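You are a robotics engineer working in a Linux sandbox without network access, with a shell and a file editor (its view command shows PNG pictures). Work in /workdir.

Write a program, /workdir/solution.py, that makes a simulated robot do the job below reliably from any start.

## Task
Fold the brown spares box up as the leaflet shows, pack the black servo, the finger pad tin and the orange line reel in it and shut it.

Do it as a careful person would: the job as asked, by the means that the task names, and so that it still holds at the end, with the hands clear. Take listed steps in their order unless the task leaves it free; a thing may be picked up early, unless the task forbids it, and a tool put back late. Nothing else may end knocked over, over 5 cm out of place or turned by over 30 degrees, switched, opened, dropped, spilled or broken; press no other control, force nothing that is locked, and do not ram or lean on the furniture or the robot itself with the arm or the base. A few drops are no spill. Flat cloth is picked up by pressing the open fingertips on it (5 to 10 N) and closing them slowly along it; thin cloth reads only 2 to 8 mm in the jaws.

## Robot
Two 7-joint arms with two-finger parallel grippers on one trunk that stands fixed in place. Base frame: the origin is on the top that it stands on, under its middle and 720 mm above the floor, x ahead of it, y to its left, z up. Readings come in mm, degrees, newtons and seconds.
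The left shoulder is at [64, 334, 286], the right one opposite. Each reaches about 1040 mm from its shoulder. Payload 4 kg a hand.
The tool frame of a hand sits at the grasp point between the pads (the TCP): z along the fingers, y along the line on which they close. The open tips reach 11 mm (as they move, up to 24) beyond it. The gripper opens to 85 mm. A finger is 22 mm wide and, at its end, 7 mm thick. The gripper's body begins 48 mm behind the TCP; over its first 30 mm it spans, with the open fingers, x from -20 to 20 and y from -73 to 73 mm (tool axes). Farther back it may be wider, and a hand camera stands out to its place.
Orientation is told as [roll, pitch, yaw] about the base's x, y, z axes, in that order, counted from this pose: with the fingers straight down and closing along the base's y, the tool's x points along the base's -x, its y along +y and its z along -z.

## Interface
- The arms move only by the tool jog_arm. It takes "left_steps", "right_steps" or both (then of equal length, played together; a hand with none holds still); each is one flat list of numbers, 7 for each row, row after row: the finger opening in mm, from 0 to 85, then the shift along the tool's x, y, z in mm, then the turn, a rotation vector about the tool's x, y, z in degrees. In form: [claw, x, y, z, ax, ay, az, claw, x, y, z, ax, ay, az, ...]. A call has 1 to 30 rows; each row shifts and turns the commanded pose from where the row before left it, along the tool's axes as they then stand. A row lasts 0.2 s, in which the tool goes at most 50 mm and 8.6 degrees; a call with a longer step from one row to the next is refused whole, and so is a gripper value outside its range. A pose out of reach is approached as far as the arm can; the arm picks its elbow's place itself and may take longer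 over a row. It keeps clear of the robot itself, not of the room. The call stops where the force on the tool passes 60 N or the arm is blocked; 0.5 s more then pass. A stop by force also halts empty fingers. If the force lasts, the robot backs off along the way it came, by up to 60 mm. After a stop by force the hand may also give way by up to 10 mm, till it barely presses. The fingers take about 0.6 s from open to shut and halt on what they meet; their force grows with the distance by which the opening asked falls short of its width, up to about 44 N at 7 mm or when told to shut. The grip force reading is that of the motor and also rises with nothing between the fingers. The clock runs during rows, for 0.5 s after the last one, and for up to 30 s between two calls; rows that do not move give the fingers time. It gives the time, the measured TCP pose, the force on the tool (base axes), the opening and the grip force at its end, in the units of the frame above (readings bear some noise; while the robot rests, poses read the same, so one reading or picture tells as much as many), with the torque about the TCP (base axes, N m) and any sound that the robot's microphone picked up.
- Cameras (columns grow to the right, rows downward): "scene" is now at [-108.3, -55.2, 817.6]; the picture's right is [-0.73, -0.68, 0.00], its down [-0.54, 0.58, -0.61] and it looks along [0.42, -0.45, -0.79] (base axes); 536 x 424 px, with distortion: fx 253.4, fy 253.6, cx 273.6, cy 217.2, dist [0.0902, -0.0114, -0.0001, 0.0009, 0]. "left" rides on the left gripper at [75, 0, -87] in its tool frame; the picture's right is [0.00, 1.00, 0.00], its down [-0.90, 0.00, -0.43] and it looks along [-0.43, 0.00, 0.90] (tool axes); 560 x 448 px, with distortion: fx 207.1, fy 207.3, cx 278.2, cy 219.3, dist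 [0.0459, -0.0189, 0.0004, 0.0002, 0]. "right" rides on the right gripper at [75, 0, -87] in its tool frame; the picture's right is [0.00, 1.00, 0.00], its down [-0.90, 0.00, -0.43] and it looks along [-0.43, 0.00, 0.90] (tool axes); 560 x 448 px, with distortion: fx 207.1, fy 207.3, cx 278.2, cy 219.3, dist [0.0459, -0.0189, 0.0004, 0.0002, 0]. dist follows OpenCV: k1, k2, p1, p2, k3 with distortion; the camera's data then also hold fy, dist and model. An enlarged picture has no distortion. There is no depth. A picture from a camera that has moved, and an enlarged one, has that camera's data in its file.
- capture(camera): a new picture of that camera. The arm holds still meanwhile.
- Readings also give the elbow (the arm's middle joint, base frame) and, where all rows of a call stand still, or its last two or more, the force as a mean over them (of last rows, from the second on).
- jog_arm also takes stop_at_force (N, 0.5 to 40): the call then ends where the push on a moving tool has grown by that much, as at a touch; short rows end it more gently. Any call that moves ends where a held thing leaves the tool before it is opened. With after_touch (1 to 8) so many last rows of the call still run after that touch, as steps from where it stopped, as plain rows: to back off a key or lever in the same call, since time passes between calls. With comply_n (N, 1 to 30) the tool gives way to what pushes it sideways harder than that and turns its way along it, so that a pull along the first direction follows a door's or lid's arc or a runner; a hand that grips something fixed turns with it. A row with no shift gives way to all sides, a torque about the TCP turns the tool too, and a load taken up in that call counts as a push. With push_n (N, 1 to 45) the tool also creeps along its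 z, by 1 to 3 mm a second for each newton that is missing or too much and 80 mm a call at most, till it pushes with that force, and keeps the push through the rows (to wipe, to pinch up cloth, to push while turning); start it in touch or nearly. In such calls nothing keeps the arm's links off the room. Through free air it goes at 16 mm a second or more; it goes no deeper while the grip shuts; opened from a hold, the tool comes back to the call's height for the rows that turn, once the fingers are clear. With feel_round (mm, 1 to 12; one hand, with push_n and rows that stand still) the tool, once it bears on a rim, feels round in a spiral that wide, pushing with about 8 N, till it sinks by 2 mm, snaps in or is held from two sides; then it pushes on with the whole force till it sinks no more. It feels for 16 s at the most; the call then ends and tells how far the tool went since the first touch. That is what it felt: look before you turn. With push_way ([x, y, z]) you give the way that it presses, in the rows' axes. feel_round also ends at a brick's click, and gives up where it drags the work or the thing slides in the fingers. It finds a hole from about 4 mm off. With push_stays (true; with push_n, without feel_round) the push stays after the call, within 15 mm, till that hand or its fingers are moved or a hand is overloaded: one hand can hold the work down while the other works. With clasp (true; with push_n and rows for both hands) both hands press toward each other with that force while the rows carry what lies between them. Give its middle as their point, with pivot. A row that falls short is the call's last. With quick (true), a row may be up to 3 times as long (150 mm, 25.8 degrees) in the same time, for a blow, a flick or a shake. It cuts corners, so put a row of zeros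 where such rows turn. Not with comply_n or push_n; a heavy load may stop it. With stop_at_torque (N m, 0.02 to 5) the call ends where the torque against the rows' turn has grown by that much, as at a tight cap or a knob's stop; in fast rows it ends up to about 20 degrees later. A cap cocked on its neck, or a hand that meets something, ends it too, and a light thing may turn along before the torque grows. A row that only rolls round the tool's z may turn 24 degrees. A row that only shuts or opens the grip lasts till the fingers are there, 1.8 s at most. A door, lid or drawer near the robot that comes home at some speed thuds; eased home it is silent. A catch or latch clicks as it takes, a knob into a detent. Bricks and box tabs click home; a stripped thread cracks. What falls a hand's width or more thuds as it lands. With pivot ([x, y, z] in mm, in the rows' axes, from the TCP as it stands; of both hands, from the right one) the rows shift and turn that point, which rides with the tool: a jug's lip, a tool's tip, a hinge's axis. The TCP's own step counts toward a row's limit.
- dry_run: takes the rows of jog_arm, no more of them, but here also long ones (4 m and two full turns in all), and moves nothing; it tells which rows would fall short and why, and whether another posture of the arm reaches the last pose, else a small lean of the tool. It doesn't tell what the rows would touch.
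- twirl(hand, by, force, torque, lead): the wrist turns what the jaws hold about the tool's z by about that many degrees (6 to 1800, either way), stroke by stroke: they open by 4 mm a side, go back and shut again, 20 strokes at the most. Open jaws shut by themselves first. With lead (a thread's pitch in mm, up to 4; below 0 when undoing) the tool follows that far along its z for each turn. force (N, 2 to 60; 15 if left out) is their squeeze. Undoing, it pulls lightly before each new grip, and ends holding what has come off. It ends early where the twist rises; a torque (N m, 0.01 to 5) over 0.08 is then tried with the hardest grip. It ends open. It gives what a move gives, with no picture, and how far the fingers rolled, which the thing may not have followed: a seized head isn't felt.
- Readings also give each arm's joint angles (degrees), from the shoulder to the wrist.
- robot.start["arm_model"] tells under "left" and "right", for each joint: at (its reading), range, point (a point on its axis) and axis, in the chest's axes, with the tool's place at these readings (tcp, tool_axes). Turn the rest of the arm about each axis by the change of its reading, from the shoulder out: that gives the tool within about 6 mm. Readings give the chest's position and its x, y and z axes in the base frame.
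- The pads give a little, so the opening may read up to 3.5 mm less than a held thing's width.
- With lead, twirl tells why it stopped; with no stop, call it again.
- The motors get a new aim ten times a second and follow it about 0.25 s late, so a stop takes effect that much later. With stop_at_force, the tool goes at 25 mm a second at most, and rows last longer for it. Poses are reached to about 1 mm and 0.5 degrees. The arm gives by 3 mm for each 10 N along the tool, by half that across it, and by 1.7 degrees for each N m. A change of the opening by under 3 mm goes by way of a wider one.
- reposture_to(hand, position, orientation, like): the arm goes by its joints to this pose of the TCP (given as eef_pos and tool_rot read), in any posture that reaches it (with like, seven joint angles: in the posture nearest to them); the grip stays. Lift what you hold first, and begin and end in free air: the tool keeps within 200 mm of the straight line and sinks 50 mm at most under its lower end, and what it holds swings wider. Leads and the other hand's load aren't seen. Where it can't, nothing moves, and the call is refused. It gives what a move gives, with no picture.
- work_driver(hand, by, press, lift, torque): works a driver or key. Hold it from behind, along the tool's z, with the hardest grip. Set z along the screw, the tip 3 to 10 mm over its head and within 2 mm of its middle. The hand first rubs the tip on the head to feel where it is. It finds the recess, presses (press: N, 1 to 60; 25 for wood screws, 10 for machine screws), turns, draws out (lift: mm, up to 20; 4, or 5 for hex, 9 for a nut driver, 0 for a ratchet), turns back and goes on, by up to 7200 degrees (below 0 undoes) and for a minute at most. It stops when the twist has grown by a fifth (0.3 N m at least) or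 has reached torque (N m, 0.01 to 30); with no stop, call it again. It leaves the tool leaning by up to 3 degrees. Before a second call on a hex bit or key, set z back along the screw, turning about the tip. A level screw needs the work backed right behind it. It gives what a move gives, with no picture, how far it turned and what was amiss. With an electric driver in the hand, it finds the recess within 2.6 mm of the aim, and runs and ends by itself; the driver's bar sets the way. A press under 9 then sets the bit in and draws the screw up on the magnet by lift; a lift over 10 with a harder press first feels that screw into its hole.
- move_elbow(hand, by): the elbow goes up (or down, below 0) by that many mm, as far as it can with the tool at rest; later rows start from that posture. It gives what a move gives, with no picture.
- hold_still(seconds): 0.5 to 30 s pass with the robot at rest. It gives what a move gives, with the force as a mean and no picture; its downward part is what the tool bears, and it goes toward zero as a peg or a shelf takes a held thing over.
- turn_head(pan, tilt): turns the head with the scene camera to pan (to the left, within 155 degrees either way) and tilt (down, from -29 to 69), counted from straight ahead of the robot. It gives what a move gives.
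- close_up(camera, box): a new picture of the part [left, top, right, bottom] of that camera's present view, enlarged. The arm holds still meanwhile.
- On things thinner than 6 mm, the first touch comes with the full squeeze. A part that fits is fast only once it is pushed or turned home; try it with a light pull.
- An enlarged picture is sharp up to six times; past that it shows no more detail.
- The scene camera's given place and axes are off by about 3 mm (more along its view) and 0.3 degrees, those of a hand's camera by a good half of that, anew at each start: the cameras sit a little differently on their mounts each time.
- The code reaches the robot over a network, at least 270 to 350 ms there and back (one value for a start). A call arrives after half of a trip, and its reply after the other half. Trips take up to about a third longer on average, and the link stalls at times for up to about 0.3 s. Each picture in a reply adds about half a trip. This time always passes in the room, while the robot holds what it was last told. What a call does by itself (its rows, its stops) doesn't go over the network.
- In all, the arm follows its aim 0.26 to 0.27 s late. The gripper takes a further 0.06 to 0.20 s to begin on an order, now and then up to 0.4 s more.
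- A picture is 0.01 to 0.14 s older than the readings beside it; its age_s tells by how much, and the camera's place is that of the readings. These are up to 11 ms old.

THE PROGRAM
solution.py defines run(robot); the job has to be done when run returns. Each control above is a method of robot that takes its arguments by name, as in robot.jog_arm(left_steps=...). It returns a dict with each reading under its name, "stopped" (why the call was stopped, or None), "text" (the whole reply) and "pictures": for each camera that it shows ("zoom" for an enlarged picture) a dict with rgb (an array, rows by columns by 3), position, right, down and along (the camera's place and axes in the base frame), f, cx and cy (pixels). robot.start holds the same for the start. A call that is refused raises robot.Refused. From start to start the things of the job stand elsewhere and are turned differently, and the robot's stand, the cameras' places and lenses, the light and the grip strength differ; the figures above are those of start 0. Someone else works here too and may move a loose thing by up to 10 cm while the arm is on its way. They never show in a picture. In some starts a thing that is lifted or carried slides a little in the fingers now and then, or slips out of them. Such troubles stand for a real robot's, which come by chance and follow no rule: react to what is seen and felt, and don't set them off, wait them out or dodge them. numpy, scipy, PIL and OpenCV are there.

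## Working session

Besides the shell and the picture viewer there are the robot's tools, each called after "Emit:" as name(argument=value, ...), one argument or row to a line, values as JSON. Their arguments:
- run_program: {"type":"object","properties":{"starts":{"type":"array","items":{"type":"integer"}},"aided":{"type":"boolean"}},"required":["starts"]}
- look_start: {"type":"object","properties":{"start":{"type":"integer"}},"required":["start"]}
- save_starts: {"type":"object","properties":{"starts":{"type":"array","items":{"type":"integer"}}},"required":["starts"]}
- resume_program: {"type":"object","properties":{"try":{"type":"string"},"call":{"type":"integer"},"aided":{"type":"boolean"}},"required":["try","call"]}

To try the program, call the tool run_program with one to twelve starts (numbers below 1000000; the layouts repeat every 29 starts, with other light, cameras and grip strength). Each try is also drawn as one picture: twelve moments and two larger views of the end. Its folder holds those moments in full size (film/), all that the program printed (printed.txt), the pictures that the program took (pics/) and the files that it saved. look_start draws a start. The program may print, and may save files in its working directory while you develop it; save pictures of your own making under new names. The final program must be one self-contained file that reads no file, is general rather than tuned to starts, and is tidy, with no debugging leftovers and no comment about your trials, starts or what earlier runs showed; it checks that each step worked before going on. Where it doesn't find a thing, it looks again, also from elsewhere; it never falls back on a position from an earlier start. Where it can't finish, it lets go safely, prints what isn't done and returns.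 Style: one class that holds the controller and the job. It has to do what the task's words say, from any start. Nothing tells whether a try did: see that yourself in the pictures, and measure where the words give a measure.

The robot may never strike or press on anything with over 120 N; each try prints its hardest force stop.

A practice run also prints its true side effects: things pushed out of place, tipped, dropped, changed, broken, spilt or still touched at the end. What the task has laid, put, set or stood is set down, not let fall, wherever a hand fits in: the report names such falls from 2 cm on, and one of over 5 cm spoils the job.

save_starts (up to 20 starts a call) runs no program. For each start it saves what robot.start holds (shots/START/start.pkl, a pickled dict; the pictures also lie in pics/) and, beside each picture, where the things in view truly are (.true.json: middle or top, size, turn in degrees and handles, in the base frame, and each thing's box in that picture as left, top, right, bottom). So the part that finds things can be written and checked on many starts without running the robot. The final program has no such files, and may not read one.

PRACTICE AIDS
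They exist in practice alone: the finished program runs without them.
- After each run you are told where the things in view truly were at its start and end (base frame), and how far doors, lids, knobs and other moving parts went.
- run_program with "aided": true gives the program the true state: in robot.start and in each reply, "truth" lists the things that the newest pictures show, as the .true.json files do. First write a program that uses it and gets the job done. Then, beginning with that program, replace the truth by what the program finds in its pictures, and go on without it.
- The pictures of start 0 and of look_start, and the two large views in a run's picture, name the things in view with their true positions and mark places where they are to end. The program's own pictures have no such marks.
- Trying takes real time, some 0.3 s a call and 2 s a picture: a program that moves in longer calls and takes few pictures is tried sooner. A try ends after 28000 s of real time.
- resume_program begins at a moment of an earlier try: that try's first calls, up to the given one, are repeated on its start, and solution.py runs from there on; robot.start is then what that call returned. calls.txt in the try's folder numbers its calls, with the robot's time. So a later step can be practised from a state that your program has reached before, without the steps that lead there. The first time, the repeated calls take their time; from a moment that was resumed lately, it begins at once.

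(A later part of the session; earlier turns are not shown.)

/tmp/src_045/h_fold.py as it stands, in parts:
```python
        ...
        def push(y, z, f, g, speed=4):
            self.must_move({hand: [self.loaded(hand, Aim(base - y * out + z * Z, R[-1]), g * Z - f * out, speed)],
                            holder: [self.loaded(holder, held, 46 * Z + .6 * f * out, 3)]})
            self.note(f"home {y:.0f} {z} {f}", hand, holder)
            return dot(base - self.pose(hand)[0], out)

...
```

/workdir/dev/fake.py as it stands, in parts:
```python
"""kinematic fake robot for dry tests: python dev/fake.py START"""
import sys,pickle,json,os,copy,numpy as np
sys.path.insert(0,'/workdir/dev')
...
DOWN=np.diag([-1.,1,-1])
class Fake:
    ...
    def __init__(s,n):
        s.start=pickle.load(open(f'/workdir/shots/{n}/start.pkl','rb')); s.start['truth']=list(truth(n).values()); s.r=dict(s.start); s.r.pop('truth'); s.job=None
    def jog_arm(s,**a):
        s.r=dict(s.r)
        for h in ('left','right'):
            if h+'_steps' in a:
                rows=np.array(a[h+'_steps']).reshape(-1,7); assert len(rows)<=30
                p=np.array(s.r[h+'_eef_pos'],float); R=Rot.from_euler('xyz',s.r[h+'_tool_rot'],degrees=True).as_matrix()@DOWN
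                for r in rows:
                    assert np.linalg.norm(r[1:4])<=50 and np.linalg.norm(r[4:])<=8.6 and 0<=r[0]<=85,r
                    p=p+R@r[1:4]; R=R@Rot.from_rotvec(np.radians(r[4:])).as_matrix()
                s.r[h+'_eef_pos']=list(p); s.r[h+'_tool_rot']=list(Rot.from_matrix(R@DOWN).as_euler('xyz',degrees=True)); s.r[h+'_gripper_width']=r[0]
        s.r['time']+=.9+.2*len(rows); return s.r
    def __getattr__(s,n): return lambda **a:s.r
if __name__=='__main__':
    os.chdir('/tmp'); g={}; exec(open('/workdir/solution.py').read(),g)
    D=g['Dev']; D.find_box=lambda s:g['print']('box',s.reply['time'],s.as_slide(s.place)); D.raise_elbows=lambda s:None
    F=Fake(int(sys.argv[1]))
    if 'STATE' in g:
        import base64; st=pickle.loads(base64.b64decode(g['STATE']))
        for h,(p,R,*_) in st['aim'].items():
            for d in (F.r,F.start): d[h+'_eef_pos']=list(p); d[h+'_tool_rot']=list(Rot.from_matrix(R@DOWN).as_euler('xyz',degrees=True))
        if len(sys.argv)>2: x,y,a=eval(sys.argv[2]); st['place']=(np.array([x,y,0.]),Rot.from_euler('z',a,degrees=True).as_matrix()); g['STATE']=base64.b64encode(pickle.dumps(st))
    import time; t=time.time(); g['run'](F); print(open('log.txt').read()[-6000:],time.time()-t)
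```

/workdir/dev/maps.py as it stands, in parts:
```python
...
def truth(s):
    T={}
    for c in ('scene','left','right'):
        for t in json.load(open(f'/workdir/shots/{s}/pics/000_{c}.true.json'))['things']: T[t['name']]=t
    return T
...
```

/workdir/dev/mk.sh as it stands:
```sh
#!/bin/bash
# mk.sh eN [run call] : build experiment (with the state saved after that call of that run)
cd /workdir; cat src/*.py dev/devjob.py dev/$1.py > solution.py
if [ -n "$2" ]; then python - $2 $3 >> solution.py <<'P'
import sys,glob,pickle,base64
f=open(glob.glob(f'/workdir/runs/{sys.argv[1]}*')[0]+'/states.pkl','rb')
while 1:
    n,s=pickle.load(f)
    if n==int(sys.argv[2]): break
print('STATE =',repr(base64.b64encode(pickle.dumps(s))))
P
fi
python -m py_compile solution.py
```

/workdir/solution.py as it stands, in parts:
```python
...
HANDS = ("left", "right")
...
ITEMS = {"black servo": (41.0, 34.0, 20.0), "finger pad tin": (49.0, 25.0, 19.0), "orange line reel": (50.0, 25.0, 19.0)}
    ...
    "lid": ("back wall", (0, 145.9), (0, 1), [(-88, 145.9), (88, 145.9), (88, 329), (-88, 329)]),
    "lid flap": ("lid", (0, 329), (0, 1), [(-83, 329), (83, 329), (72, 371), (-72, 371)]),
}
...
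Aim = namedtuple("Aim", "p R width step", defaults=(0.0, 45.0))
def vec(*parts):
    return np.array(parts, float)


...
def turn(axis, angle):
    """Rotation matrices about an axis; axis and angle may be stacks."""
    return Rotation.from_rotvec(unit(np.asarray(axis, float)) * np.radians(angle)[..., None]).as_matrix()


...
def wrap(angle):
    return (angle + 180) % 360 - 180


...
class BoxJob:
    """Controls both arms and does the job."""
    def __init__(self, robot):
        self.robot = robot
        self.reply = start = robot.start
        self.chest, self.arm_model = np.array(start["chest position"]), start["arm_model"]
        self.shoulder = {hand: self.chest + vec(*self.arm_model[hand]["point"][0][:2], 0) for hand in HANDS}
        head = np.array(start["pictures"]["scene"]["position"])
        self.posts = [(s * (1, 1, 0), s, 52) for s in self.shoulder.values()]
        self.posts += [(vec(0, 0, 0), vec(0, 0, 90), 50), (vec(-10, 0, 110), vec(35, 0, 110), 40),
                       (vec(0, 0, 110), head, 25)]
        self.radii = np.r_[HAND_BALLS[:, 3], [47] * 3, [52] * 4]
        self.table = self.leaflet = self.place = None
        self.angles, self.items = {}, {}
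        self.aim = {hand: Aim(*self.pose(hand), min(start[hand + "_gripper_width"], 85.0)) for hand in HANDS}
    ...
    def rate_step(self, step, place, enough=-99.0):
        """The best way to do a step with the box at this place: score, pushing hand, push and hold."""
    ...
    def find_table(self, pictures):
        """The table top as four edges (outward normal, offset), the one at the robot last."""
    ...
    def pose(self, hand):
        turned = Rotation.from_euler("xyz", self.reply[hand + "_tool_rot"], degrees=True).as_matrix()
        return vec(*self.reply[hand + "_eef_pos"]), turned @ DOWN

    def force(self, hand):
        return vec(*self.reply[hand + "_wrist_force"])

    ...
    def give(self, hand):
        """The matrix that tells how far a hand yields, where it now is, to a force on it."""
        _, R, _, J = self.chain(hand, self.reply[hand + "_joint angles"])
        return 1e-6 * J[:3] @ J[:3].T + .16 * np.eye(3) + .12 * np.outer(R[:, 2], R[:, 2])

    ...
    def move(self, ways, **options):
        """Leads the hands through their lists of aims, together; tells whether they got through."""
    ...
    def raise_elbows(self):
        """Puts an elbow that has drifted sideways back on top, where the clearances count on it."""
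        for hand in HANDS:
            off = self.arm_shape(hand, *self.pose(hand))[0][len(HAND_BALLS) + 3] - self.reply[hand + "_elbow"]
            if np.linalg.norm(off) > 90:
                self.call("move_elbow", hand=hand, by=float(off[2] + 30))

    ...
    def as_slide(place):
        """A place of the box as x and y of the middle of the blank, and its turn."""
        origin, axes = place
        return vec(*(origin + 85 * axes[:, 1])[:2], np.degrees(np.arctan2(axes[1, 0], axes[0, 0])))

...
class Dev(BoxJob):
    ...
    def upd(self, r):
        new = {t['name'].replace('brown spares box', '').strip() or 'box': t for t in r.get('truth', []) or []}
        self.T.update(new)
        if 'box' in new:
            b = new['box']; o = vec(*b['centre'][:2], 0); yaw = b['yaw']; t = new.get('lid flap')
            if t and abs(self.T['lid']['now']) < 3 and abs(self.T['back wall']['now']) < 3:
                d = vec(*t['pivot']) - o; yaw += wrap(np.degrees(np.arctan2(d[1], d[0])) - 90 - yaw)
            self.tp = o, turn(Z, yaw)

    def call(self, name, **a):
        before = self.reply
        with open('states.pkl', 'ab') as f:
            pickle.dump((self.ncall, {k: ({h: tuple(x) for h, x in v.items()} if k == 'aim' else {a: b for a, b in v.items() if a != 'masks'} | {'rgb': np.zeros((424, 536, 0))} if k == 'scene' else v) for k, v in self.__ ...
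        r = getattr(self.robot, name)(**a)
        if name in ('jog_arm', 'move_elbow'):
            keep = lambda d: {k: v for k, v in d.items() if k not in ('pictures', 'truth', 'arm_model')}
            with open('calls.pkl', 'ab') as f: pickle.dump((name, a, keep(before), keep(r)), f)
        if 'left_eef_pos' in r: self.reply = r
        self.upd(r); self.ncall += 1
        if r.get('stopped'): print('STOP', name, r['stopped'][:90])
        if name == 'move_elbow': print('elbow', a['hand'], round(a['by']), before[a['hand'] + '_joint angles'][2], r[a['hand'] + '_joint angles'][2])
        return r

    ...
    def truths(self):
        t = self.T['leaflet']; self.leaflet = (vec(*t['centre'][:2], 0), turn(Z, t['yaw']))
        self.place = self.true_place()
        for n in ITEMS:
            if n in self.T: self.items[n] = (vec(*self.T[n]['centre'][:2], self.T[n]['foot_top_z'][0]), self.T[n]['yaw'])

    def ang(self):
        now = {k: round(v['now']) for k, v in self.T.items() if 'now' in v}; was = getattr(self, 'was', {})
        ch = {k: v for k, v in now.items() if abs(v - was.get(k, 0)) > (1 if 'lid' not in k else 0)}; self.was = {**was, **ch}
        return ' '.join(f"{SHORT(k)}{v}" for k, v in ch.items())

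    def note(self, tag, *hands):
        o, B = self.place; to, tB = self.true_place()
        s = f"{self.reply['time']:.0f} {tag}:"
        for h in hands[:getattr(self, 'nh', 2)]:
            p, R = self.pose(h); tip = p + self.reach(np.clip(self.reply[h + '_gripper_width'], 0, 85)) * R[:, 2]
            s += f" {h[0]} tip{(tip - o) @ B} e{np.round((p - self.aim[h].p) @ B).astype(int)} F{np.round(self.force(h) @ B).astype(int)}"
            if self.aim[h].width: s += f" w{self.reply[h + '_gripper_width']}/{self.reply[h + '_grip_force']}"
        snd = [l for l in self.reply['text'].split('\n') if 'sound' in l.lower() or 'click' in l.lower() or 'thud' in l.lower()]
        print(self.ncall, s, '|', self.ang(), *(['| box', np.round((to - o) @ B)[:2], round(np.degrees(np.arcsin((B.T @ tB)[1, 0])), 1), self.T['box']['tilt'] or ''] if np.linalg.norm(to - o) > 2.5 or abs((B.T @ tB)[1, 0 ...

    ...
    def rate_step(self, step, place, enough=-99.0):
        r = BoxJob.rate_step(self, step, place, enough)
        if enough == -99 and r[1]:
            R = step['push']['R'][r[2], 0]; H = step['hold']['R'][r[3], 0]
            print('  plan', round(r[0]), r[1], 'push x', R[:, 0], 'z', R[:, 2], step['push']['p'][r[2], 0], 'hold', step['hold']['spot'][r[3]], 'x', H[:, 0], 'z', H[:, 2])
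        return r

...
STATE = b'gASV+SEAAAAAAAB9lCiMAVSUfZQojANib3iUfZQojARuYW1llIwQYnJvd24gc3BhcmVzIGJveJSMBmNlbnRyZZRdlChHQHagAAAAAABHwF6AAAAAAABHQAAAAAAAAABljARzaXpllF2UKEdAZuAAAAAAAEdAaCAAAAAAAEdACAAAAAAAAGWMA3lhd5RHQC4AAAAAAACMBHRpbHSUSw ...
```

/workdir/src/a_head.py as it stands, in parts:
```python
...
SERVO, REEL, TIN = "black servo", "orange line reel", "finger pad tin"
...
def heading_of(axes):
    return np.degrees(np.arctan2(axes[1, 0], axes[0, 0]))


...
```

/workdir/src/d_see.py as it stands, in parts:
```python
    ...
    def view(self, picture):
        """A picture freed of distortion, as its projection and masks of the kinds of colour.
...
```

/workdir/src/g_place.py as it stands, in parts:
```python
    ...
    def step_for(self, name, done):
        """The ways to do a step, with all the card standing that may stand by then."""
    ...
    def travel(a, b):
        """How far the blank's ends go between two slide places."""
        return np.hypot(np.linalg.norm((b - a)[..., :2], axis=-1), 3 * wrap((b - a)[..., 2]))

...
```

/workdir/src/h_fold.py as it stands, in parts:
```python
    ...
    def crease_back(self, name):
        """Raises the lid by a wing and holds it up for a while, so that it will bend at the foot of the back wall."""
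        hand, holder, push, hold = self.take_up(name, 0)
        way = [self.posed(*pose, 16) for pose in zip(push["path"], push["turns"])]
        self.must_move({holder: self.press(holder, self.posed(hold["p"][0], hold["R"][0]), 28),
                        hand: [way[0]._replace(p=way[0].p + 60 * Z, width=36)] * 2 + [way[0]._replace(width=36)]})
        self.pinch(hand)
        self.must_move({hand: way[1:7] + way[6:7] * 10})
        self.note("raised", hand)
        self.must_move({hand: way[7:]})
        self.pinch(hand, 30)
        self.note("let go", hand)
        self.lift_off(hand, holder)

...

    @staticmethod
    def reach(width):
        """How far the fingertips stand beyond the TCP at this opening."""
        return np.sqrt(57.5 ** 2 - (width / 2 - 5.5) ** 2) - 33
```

```bash
cd /workdir; cat > dev/devjob.py <<'E'


import builtins, time, pickle, traceback, os
np.set_printoptions(precision=1, suppress=True, linewidth=220)
_log = open('log.txt', 'w')
def print(*a): builtins.print(*a, file=_log, flush=True)
SHORT = lambda n: ''.join(w[0] for w in n.split()).upper() if ' ' in n else n
OVERRIDE = True


class Dev(BoxJob):
    def __init__(self, robot):
        self.T = {}; self.ncall = 0; self.npic = 0
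        if 'STATE' in globals():
            import base64
            self.__dict__.update(pickle.loads(base64.b64decode(STATE))); self.robot = robot; self.reply = robot.start
            self.aim = {h: Aim(*x) for h, x in self.aim.items()}; self.steps, self.scores, self.shaped = {}, {}, (None, None)
            self.npic = 0
        else:
            BoxJob.__init__(self, robot)
        self.fake = 'Fake' in str(type(robot)); self.cpu = time.process_time()
        self.upd(robot.start)

    def state(self):
        return {k: ({h: tuple(x) for h, x in v.items()} if k == 'aim' else v) for k, v in self.__dict__.items() if k not in ('robot', 'reply', 'steps', 'scores', 'shaped', 'shots')}

    def upd(self, r):
        new = {t['name'].replace('brown spares box', '').strip() or 'box': t for t in r.get('truth', []) or []}
        self.T.update(new)
        if 'box' in new:
            b = new['box']; o = vec(*b['centre'][:2], 0); yaw = b['yaw']; t = new.get('lid flap')
            if 'inside' in new: o = vec(*new['inside']['top'][:2], 0) + 2 * turn(Z, yaw)[:, 1] * -1
            if t and 'lid' in self.T and 'back wall' in self.T and abs(self.T['lid']['now']) < 3 and abs(self.T['back wall']['now']) < 3:
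                d = vec(*t['pivot']) - o; yaw += wrap(np.degrees(np.arctan2(d[1], d[0])) - 90 - yaw)
            self.tp = o, turn(Z, yaw)

    def call(self, name, **a):
        before = self.reply
        if not self.fake:
            with open('states.pkl', 'ab') as f: pickle.dump((self.ncall, self.state()), f)
        r = BoxJob.call(self, name, **a)
        keep = lambda d: {k: v for k, v in d.items() if k not in ('pictures', 'truth', 'arm_model')}
        if name in ('jog_arm', 'move_elbow') and not self.fake:
            with open('calls.pkl', 'ab') as f: pickle.dump((name, a, keep(before), keep(r)), f)
        self.upd(r); self.ncall += 1
        if name == 'capture':
            p = r['pictures'][a['camera']]
            self.shots = getattr(self, 'shots', [])[-7:] + [({**p, 'rgb': cv2.imencode('.png', p['rgb'])[1]}, keep(self.reply))]
        if r.get('stopped'): print(self.ncall, 'STOP', name, r['stopped'][:110])
        for k in r:
            if 'leant' in k or 'touch' in k: print(self.ncall, 'KEY', k, r[k])
        if name == 'move_elbow': print('  elbow', a['hand'], round(a['by']), before[a['hand'] + '_joint angles'][2], r[a['hand'] + '_joint angles'][2])
        return r

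    def log_look(self, kind, n, state, *args):
        with open('looks.pkl', 'ab') as f: pickle.dump((self.ncall, kind, self.shots[-n:], state, args, dict(self.T), getattr(self, 'tp', None)), f)

    def truths(self):
        t = self.T['leaflet']; self.leaflet = (vec(*t['centre'][:2], 0), turn(Z, t['yaw']))
        self.place = self.tp
        for n in ITEMS:
            if n in self.T: self.items[n] = (vec(*self.T[n]['centre'][:2], self.T[n]['foot_top_z'][0]), self.T[n]['yaw'])

    def survey(self):
        if self.fake:
            self.find_table([self.view(p) for p in self.robot.start['pictures'].values()]); self.truths()
            self.move({hand: [self.aim[hand]._replace(p=vec(*self.aim[hand].p[:2], 370))] for hand in HANDS}); return
        BoxJob.survey(self)
        print(self.ncall, self.reply['time'], 'survey', self.as_slide(self.place), self.leaflet[0], {SHORT(n): v[0][:2] for n, v in self.items.items()})
        if 'leaflet' in self.T: print('   leaflet error', self.leaflet[0][:2] - self.T['leaflet']['centre'][:2], round(wrap(heading_of(self.leaflet[1]) - self.T['leaflet']['yaw']), 1))

    def look(self, *cameras):
        return [] if self.fake else BoxJob.look(self, *cameras)

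    def find_box(self, cameras, *guesses):
        if self.fake:
            self.angles = dict(guesses[0]) if guesses else self.angles; self.reply['time'] += .6 * len(cameras); return
        was, n, state = self.as_slide(self.place), self.ncall, pickle.loads(pickle.dumps(self.state()))
        try:
            BoxJob.find_box(self, cameras, *guesses)
        finally:
            self.log_look('box', len(cameras), state, cameras, guesses)
        s = f"{self.ncall} {self.reply['time']:.0f}   box {self.as_slide(self.place)} moved {self.travel(was, self.as_slide(self.place)):.1f}" + ' WIDE' * (self.ncall - n > len(cameras))
        if hasattr(self, 'tp'):
            e = (self.place[0] - self.tp[0]) @ self.tp[1]; a = wrap(heading_of(self.place[1]) - heading_of(self.tp[1]))
            off = {k: (round(v), round(self.T[k]['now'])) for k, v in self.angles.items() if k in self.T and abs(v - self.T[k]['now']) > 7}
            s += f" err {e[:2]} {a:.1f} " + ' '.join(f'{SHORT(k)}{v[0]}/{v[1]}' for k, v in off.items())
            if OVERRIDE and (np.linalg.norm(e) > 7 or abs(a) > 2.5): self.place = self.tp; s += ' OVERRIDDEN'
        else: s += ' ' + ' '.join(f'{SHORT(k)}{v:.0f}' for k, v in self.angles.items() if abs(v - state['angles'].get(k, 0)) > 3)
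        print(s)

    def find_item(self, name, views):
        if self.fake: return True
        state = pickle.loads(pickle.dumps(self.state())); ok = BoxJob.find_item(self, name, views); self.log_look('item', 1, state, name)
        s = f"{self.ncall} {self.reply['time']:.0f}   {name} " + (f"{self.items[name][0]} {self.items[name][1]:.0f}" if ok else 'NOT SEEN')
        if ok and name in self.T: s += f" err {self.items[name][0][:2] - self.T[name]['centre'][:2]} {wrap(2 * (self.items[name][1] - self.T[name]['yaw'])) / 2 * (name == SERVO):.0f} tilt {self.T[name]['tilt']}"
        print(s); return ok

    def grips(self):
        return self.fake or BoxJob.grips(self)

    def raise_elbows(self):
        if not self.fake: BoxJob.raise_elbows(self)

    def plan_work(self, now, done, effort):
        plan = BoxJob.plan_work(self, now, done, effort)
        if len(done) == len(self.done): print(self.ncall, 'PLAN', *[f"{p[-1].round().astype(int).tolist()}{','.join(map(SHORT, n))}" for p, n in plan or []], f'cpu {time.process_time() - self.cpu:.0f}')
        return plan

    def carry(self, name, spots, costs):
        print(self.ncall, f"{self.reply['time']:.0f} CARRY", name, self.items[name][0][:2], len(spots))
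        ok = BoxJob.carry(self, name, spots, costs)
        if self.fake or not ok: print('   ->', ok and self.items[name][0][:2])
        return ok

    def slide(self, hand, p, R):
        print(self.ncall, f"{self.reply['time']:.0f} SLIDE", hand, len(p), 'at', (p[0] - self.place[0]) @ self.place[1], 'z', R[0][:, 2] @ self.place[1])
        return BoxJob.slide(self, hand, p, R)

    def take_up(self, name, *a):
        r = BoxJob.take_up(self, name, *a); hand, _, push, hold = r
        lean = lambda R: np.degrees(np.arcsin(-R[:2, 2])).round().astype(int).tolist()
        hd = lambda R: round(heading_of(R))
        print(self.ncall, f"{self.reply['time']:.0f} STEP", SHORT(name), round(self.rate_step(self.step_for(name, self.done), self.place)[0]), hand, 'at', push['p'][0, :2].round(), hd(push['R'][0]), lean(push['R'][0]), 'hold', hold['p'][0, :2].round(), hd(hold['R'][0]), lean(hold['R'][0]))
        return r

    def ang(self):
        now = {k: round(v['now']) for k, v in self.T.items() if 'now' in v}; was = getattr(self, 'was', {})
        ch = {k: v for k, v in now.items() if abs(v - was.get(k, 0)) > (1 if 'lid' not in k else 0)}; self.was = {**was, **ch}
        return ' '.join(f"{SHORT(k)}{v}" for k, v in ch.items())

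    def note(self, tag, *hands):
        if self.place is None or self.fake and 'setback' not in tag: return print(self.ncall, tag) if 'setback' in tag else None
        o, B = self.place; to, tB = getattr(self, 'tp', self.place)
        s = f"{self.reply['time']:.0f}   . {tag}:"
        for h in hands[:getattr(self, 'nh', 2)]:
            p, R = self.pose(h); tip = p + self.reach(np.clip(self.reply[h + '_gripper_width'], 0, 85)) * R[:, 2]
            s += f" {h[0]} tip{(tip - o) @ B} e{np.round((p - self.aim[h].p) @ B).astype(int)} F{np.round(self.force(h) @ B).astype(int)}"
            if self.aim[h].width: s += f" w{self.reply[h + '_gripper_width']}/{self.reply[h + '_grip_force']}"
        tilt = self.T.get('box', {}).get('tilt')
        print(self.ncall, s, '|', self.ang(), *(['| box', np.round((to - o) @ B)[:2], round(np.degrees(np.arcsin((B.T @ tB)[1, 0])), 1), tilt or ''] if np.linalg.norm(to - o) > 4 or abs((B.T @ tB)[1, 0]) > .025 or tilt else []), self.reply.get('heard') or '')

    @staticmethod
    def reach(width):
        return np.sqrt(57.5 ** 2 - (width / 2 - 5.5) ** 2) - 33

    def attempt(self, action):
        def loud():
            try: action()
            except (Setback, self.robot.Refused):
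                print('   in', ' < '.join(f.name for f in traceback.extract_tb(__import__('sys').exc_info()[2])[:1:-1])); self.fails = getattr(self, 'fails', 0) + 1; raise
        if getattr(self, 'fails', 0) >= MOST_FAILS and action == self.work: return 'too many setbacks'
        return BoxJob.attempt(self, loud)
E
python - <<'E'
p='/workdir/src/h_fold.py'; s=open(p).read()
s=s[:s.index("\n    @staticmethod\n    def reach(width)")]
open(p,'w').write(s)
E
cat > dev/e20.py <<'E'
MOST_FAILS = 4


def run(robot):
    j = Dev(robot)
    try:
        j.run()
    except Exception:
        print(traceback.format_exc())
    print('END', j.reply['time'], 'cpu', round(time.process_time() - j.cpu), j.done[-1:], j.ang())
    builtins.print('end', j.reply['time'], j.done[-1:], 'setbacks', getattr(j, 'fails', 0))
E
python - <<'E'
p='/workdir/dev/fake.py'; s=open(p).read()
a=s.index("if __name__=='__main__':")
s=s[:a]+'''if __name__=='__main__':
  os.environ['OMP_NUM_THREADS']='1'
  for n in eval(sys.argv[1]):
    os.makedirs(f'/tmp/fake{n}',exist_ok=True); os.chdir(f'/tmp/fake{n}'); g={}; exec(open('/workdir/solution.py').read(),g)
    F=Fake(n)
    if 'STATE' in g:
        import base64; st=pickle.loads(base64.b64decode(g['STATE']))
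        for h,(p,R,*_) in st['aim'].items():
            for d in (F.r,F.start): d[h+'_eef_pos']=list(p); d[h+'_tool_rot']=list(Rot.from_matrix(R@DOWN).as_euler('xyz',degrees=True))
    print('==',n,end=' '); g['run'](F); sys.stdout.flush()
'''
s=s.replace("import sys,pickle","import os; os.environ['OMP_NUM_THREADS']=os.environ['OPENBLAS_NUM_THREADS']='1'\nimport sys,pickle")
s=s.replace("s.start['truth']=list(truth(n).values())","T=truth(n); s.start['truth']=list(T.values())")
open(p,'w').write(s)
E
bash dev/mk.sh e20; (python dev/fake.py "[22]" & python dev/fake.py "[17]"; wait); cat /tmp/fake22/log.txt /tmp/fake17/log.txt
```

```text
== 22 end 532.5999999999998 ['lid'] setbacks 0
== 17 end 250.3999999999999 ['left front ear'] setbacks 5
1 PLAN [225, -330, 64]RS,LS,RFE,LFE,RBE [376, -351, 54]LBE,FW,RLW,LLW,LF,BW,lid cpu 32
1 2 CARRY black servo [ 438. -623.] 80
   -> [ 520. -760.]
13 34 STEP RS 24 left at [164.  30.] 0 [1, 0] hold [-76.  19.] -138 [-8, -28]
21 59 STEP LS 17 right at [-164.  -10.] 180 [-1, -24] hold [49.  5.] 0 [2, 12]
29 92 STEP RFE 24 right at [143. -95.] -5 [1, -10] hold [ 5. 69.] -180 [12, -1]
35 113 STEP LFE 33 right at [-143.  -95.] -175 [-1, -10] hold [ 5. 69.] -180 [12, -1]
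41 133 STEP RBE 24 left at [143.  95.] -175 [1, 10] hold [ -4. -76.] -135 [-11, -14]
45 148 CARRY finger pad tin [ 540. -514.] 80
   -> [ 610. -700.]
55 166 CARRY orange line reel [ 651. -454.] 80
   -> [ 700. -580.]
64 186 SLIDE right 8 at [ 91.5 -45.   50.2] z [ 0.  0. -1.]
73 210 STEP LBE 10 right at [-140.  102.] -6 [-17, -8] hold [52.  7.] -3 [17, 18]
79 235 STEP FW 26 right at [   0. -222.] -90 [0, -1] hold [15. 91.] -180 [0, 12]
114 327 STEP RLW 15 left at [152. 273.] 0 [1, 12] hold [-50. 240.] -179 [6, -24]
123 353 STEP LLW 9 right at [-152.  204.] 180 [-1, -24] hold [ 38. 231.] 0 [12, -3]
132 382 STEP LF 16 left at [  0. 394.] -90 [0, 1] hold [ -3. 162.] -88 [-7, -28]
138 400 CARRY black servo [ 520. -760.] 1
   -> [ 404.8 -371. ]
148 421 CARRY finger pad tin [ 610. -700.] 1
   -> [ 430.6 -431.2]
157 440 CARRY orange line reel [ 700. -580.] 1
   -> [ 470.1 -375.8]
168 468 STEP BW 30 left at [ 88. 280.] -90 [0, 16] hold [ 39. -61.] -90 [-1, -2]
176 493 STEP lid 9 left at [  4. 368.] 92 [10, 18] hold [   0. -117.] -90 [0, -22]
The box is folded, packed and shut.
END 532.5999999999998 cpu 42 ['lid'] 
1 PLAN [228, 205, 17]RS,LS,RFE,RBE,LBE [301, 146, 19]LFE,FW,LLW,LF [265, -25, 0]RLW,BW,lid cpu 55
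1 1 CARRY finger pad tin [ 96. 142.] 67
   -> [ 550. -250.]
10 22 CARRY orange line reel [238. -94.] 62
   -> [580.  50.]
20 48 SLIDE left 9 at [58.2 58.7 29.5] z [-0.3  0.1 -0.9]
27 76 STEP RS 13 right at [164.  35.] 180 [1, 12] hold [-82.  24.] 93 [-23, -15]
37 114 STEP LS 10 right at [-164.   30.] 180 [-1, 0] hold [55. 36.] -2 [16, 15]
45 140 STEP RFE 29 left at [144. -99.] -4 [11, -6] hold [-44.  65.] 90 [3, -12]
51 162 STEP RBE 13 left at [140.  99.] 5 [9, -4] hold [  2. -71.] 0 [4, -3]
57 183 STEP LBE 9 right at [-140.   99.] -5 [-9, -4] hold [52.  7.] -3 [17, 18]
61 197 SLIDE left 5 at [ 91.5 -45.   50.2] z [ 0.  0. -1.]
71 227 STEP LFE 12 right at [-140. -102.] -174 [-17, 8] hold [48.  0.] 0 [6, 0]
   in bring < take_up < take_up < roll_front < fold
75 242   . setback: no free way for the arms: |  | box [  6. 234.] -1.8  
76 PLAN [301, 146, 19]FW,LLW,LF [265, -25, 0]RLW,BW,lid cpu 100
   in bring < take_up < take_up < roll_front < fold
76 244   . setback: no free way for the arms: |  | box [  6. 234.] -1.8  
77 PLAN [301, 146, 19]FW,LLW,LF [265, -25, 0]RLW,BW,lid cpu 136
   in bring < take_up < take_up < roll_front < fold
77 246   . setback: no free way for the arms: |  | box [  6. 234.] -1.8  
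78 PLAN [312, -98, 54]FW,RLW,LLW,LF,BW [342, -62, 20]lid cpu 173
78 248 CARRY black servo [  91. -174.] 80
   in bring < carry < carry < park < clear_way < slide_to
78 248   . setback: no free way for the arms: |  | box [  6. 234.] -1.8  
   in bring
79 250   . setback: no free way for the arms: |  | box [  6. 234.] -1.8  
Not finished, as too many setbacks. Not folded: front wall, right lid wing, left lid wing, lid flap, back wall, lid. Not packed: black servo, finger pad tin, orange line reel.
END 250.3999999999999 cpu 177 ['left front ear'] 
```

```bash
cd /workdir; ls; wc -l src/*.py dev/*.py
```

```text
__pycache__
dev
pics
runs
shots
solution.py
src
start0
   121 src/a_head.py
    20 src/b_init.py
   270 src/c_plan.py
   267 src/d_see.py
   218 src/e_move.py
   142 src/f_carry.py
   144 src/g_drag.py
   113 src/g_place.py
   210 src/h_fold.py
    81 src/i_job.py
    83 dev/base.py
    27 dev/calls.py
   153 dev/devjob.py
    25 dev/e1.py
     6 dev/e10.py
    15 dev/e11.py
    13 dev/e12.py
    26 dev/e13.py
    25 dev/e14.py
    34 dev/e2.py
    11 dev/e20.py
    12 dev/e3.py
    25 dev/e4.py
    28 dev/e5.py
    16 dev/e6.py
    25 dev/e7.py
    16 dev/e8.py
    13 dev/e9.py
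    13 dev/e9f.py
    33 dev/fake.py
    33 dev/kin.py
     8 dev/last.py
    37 dev/maps.py
    13 dev/off.py
    32 dev/ortho.py
    11 dev/sheet.py
  2319 total
```

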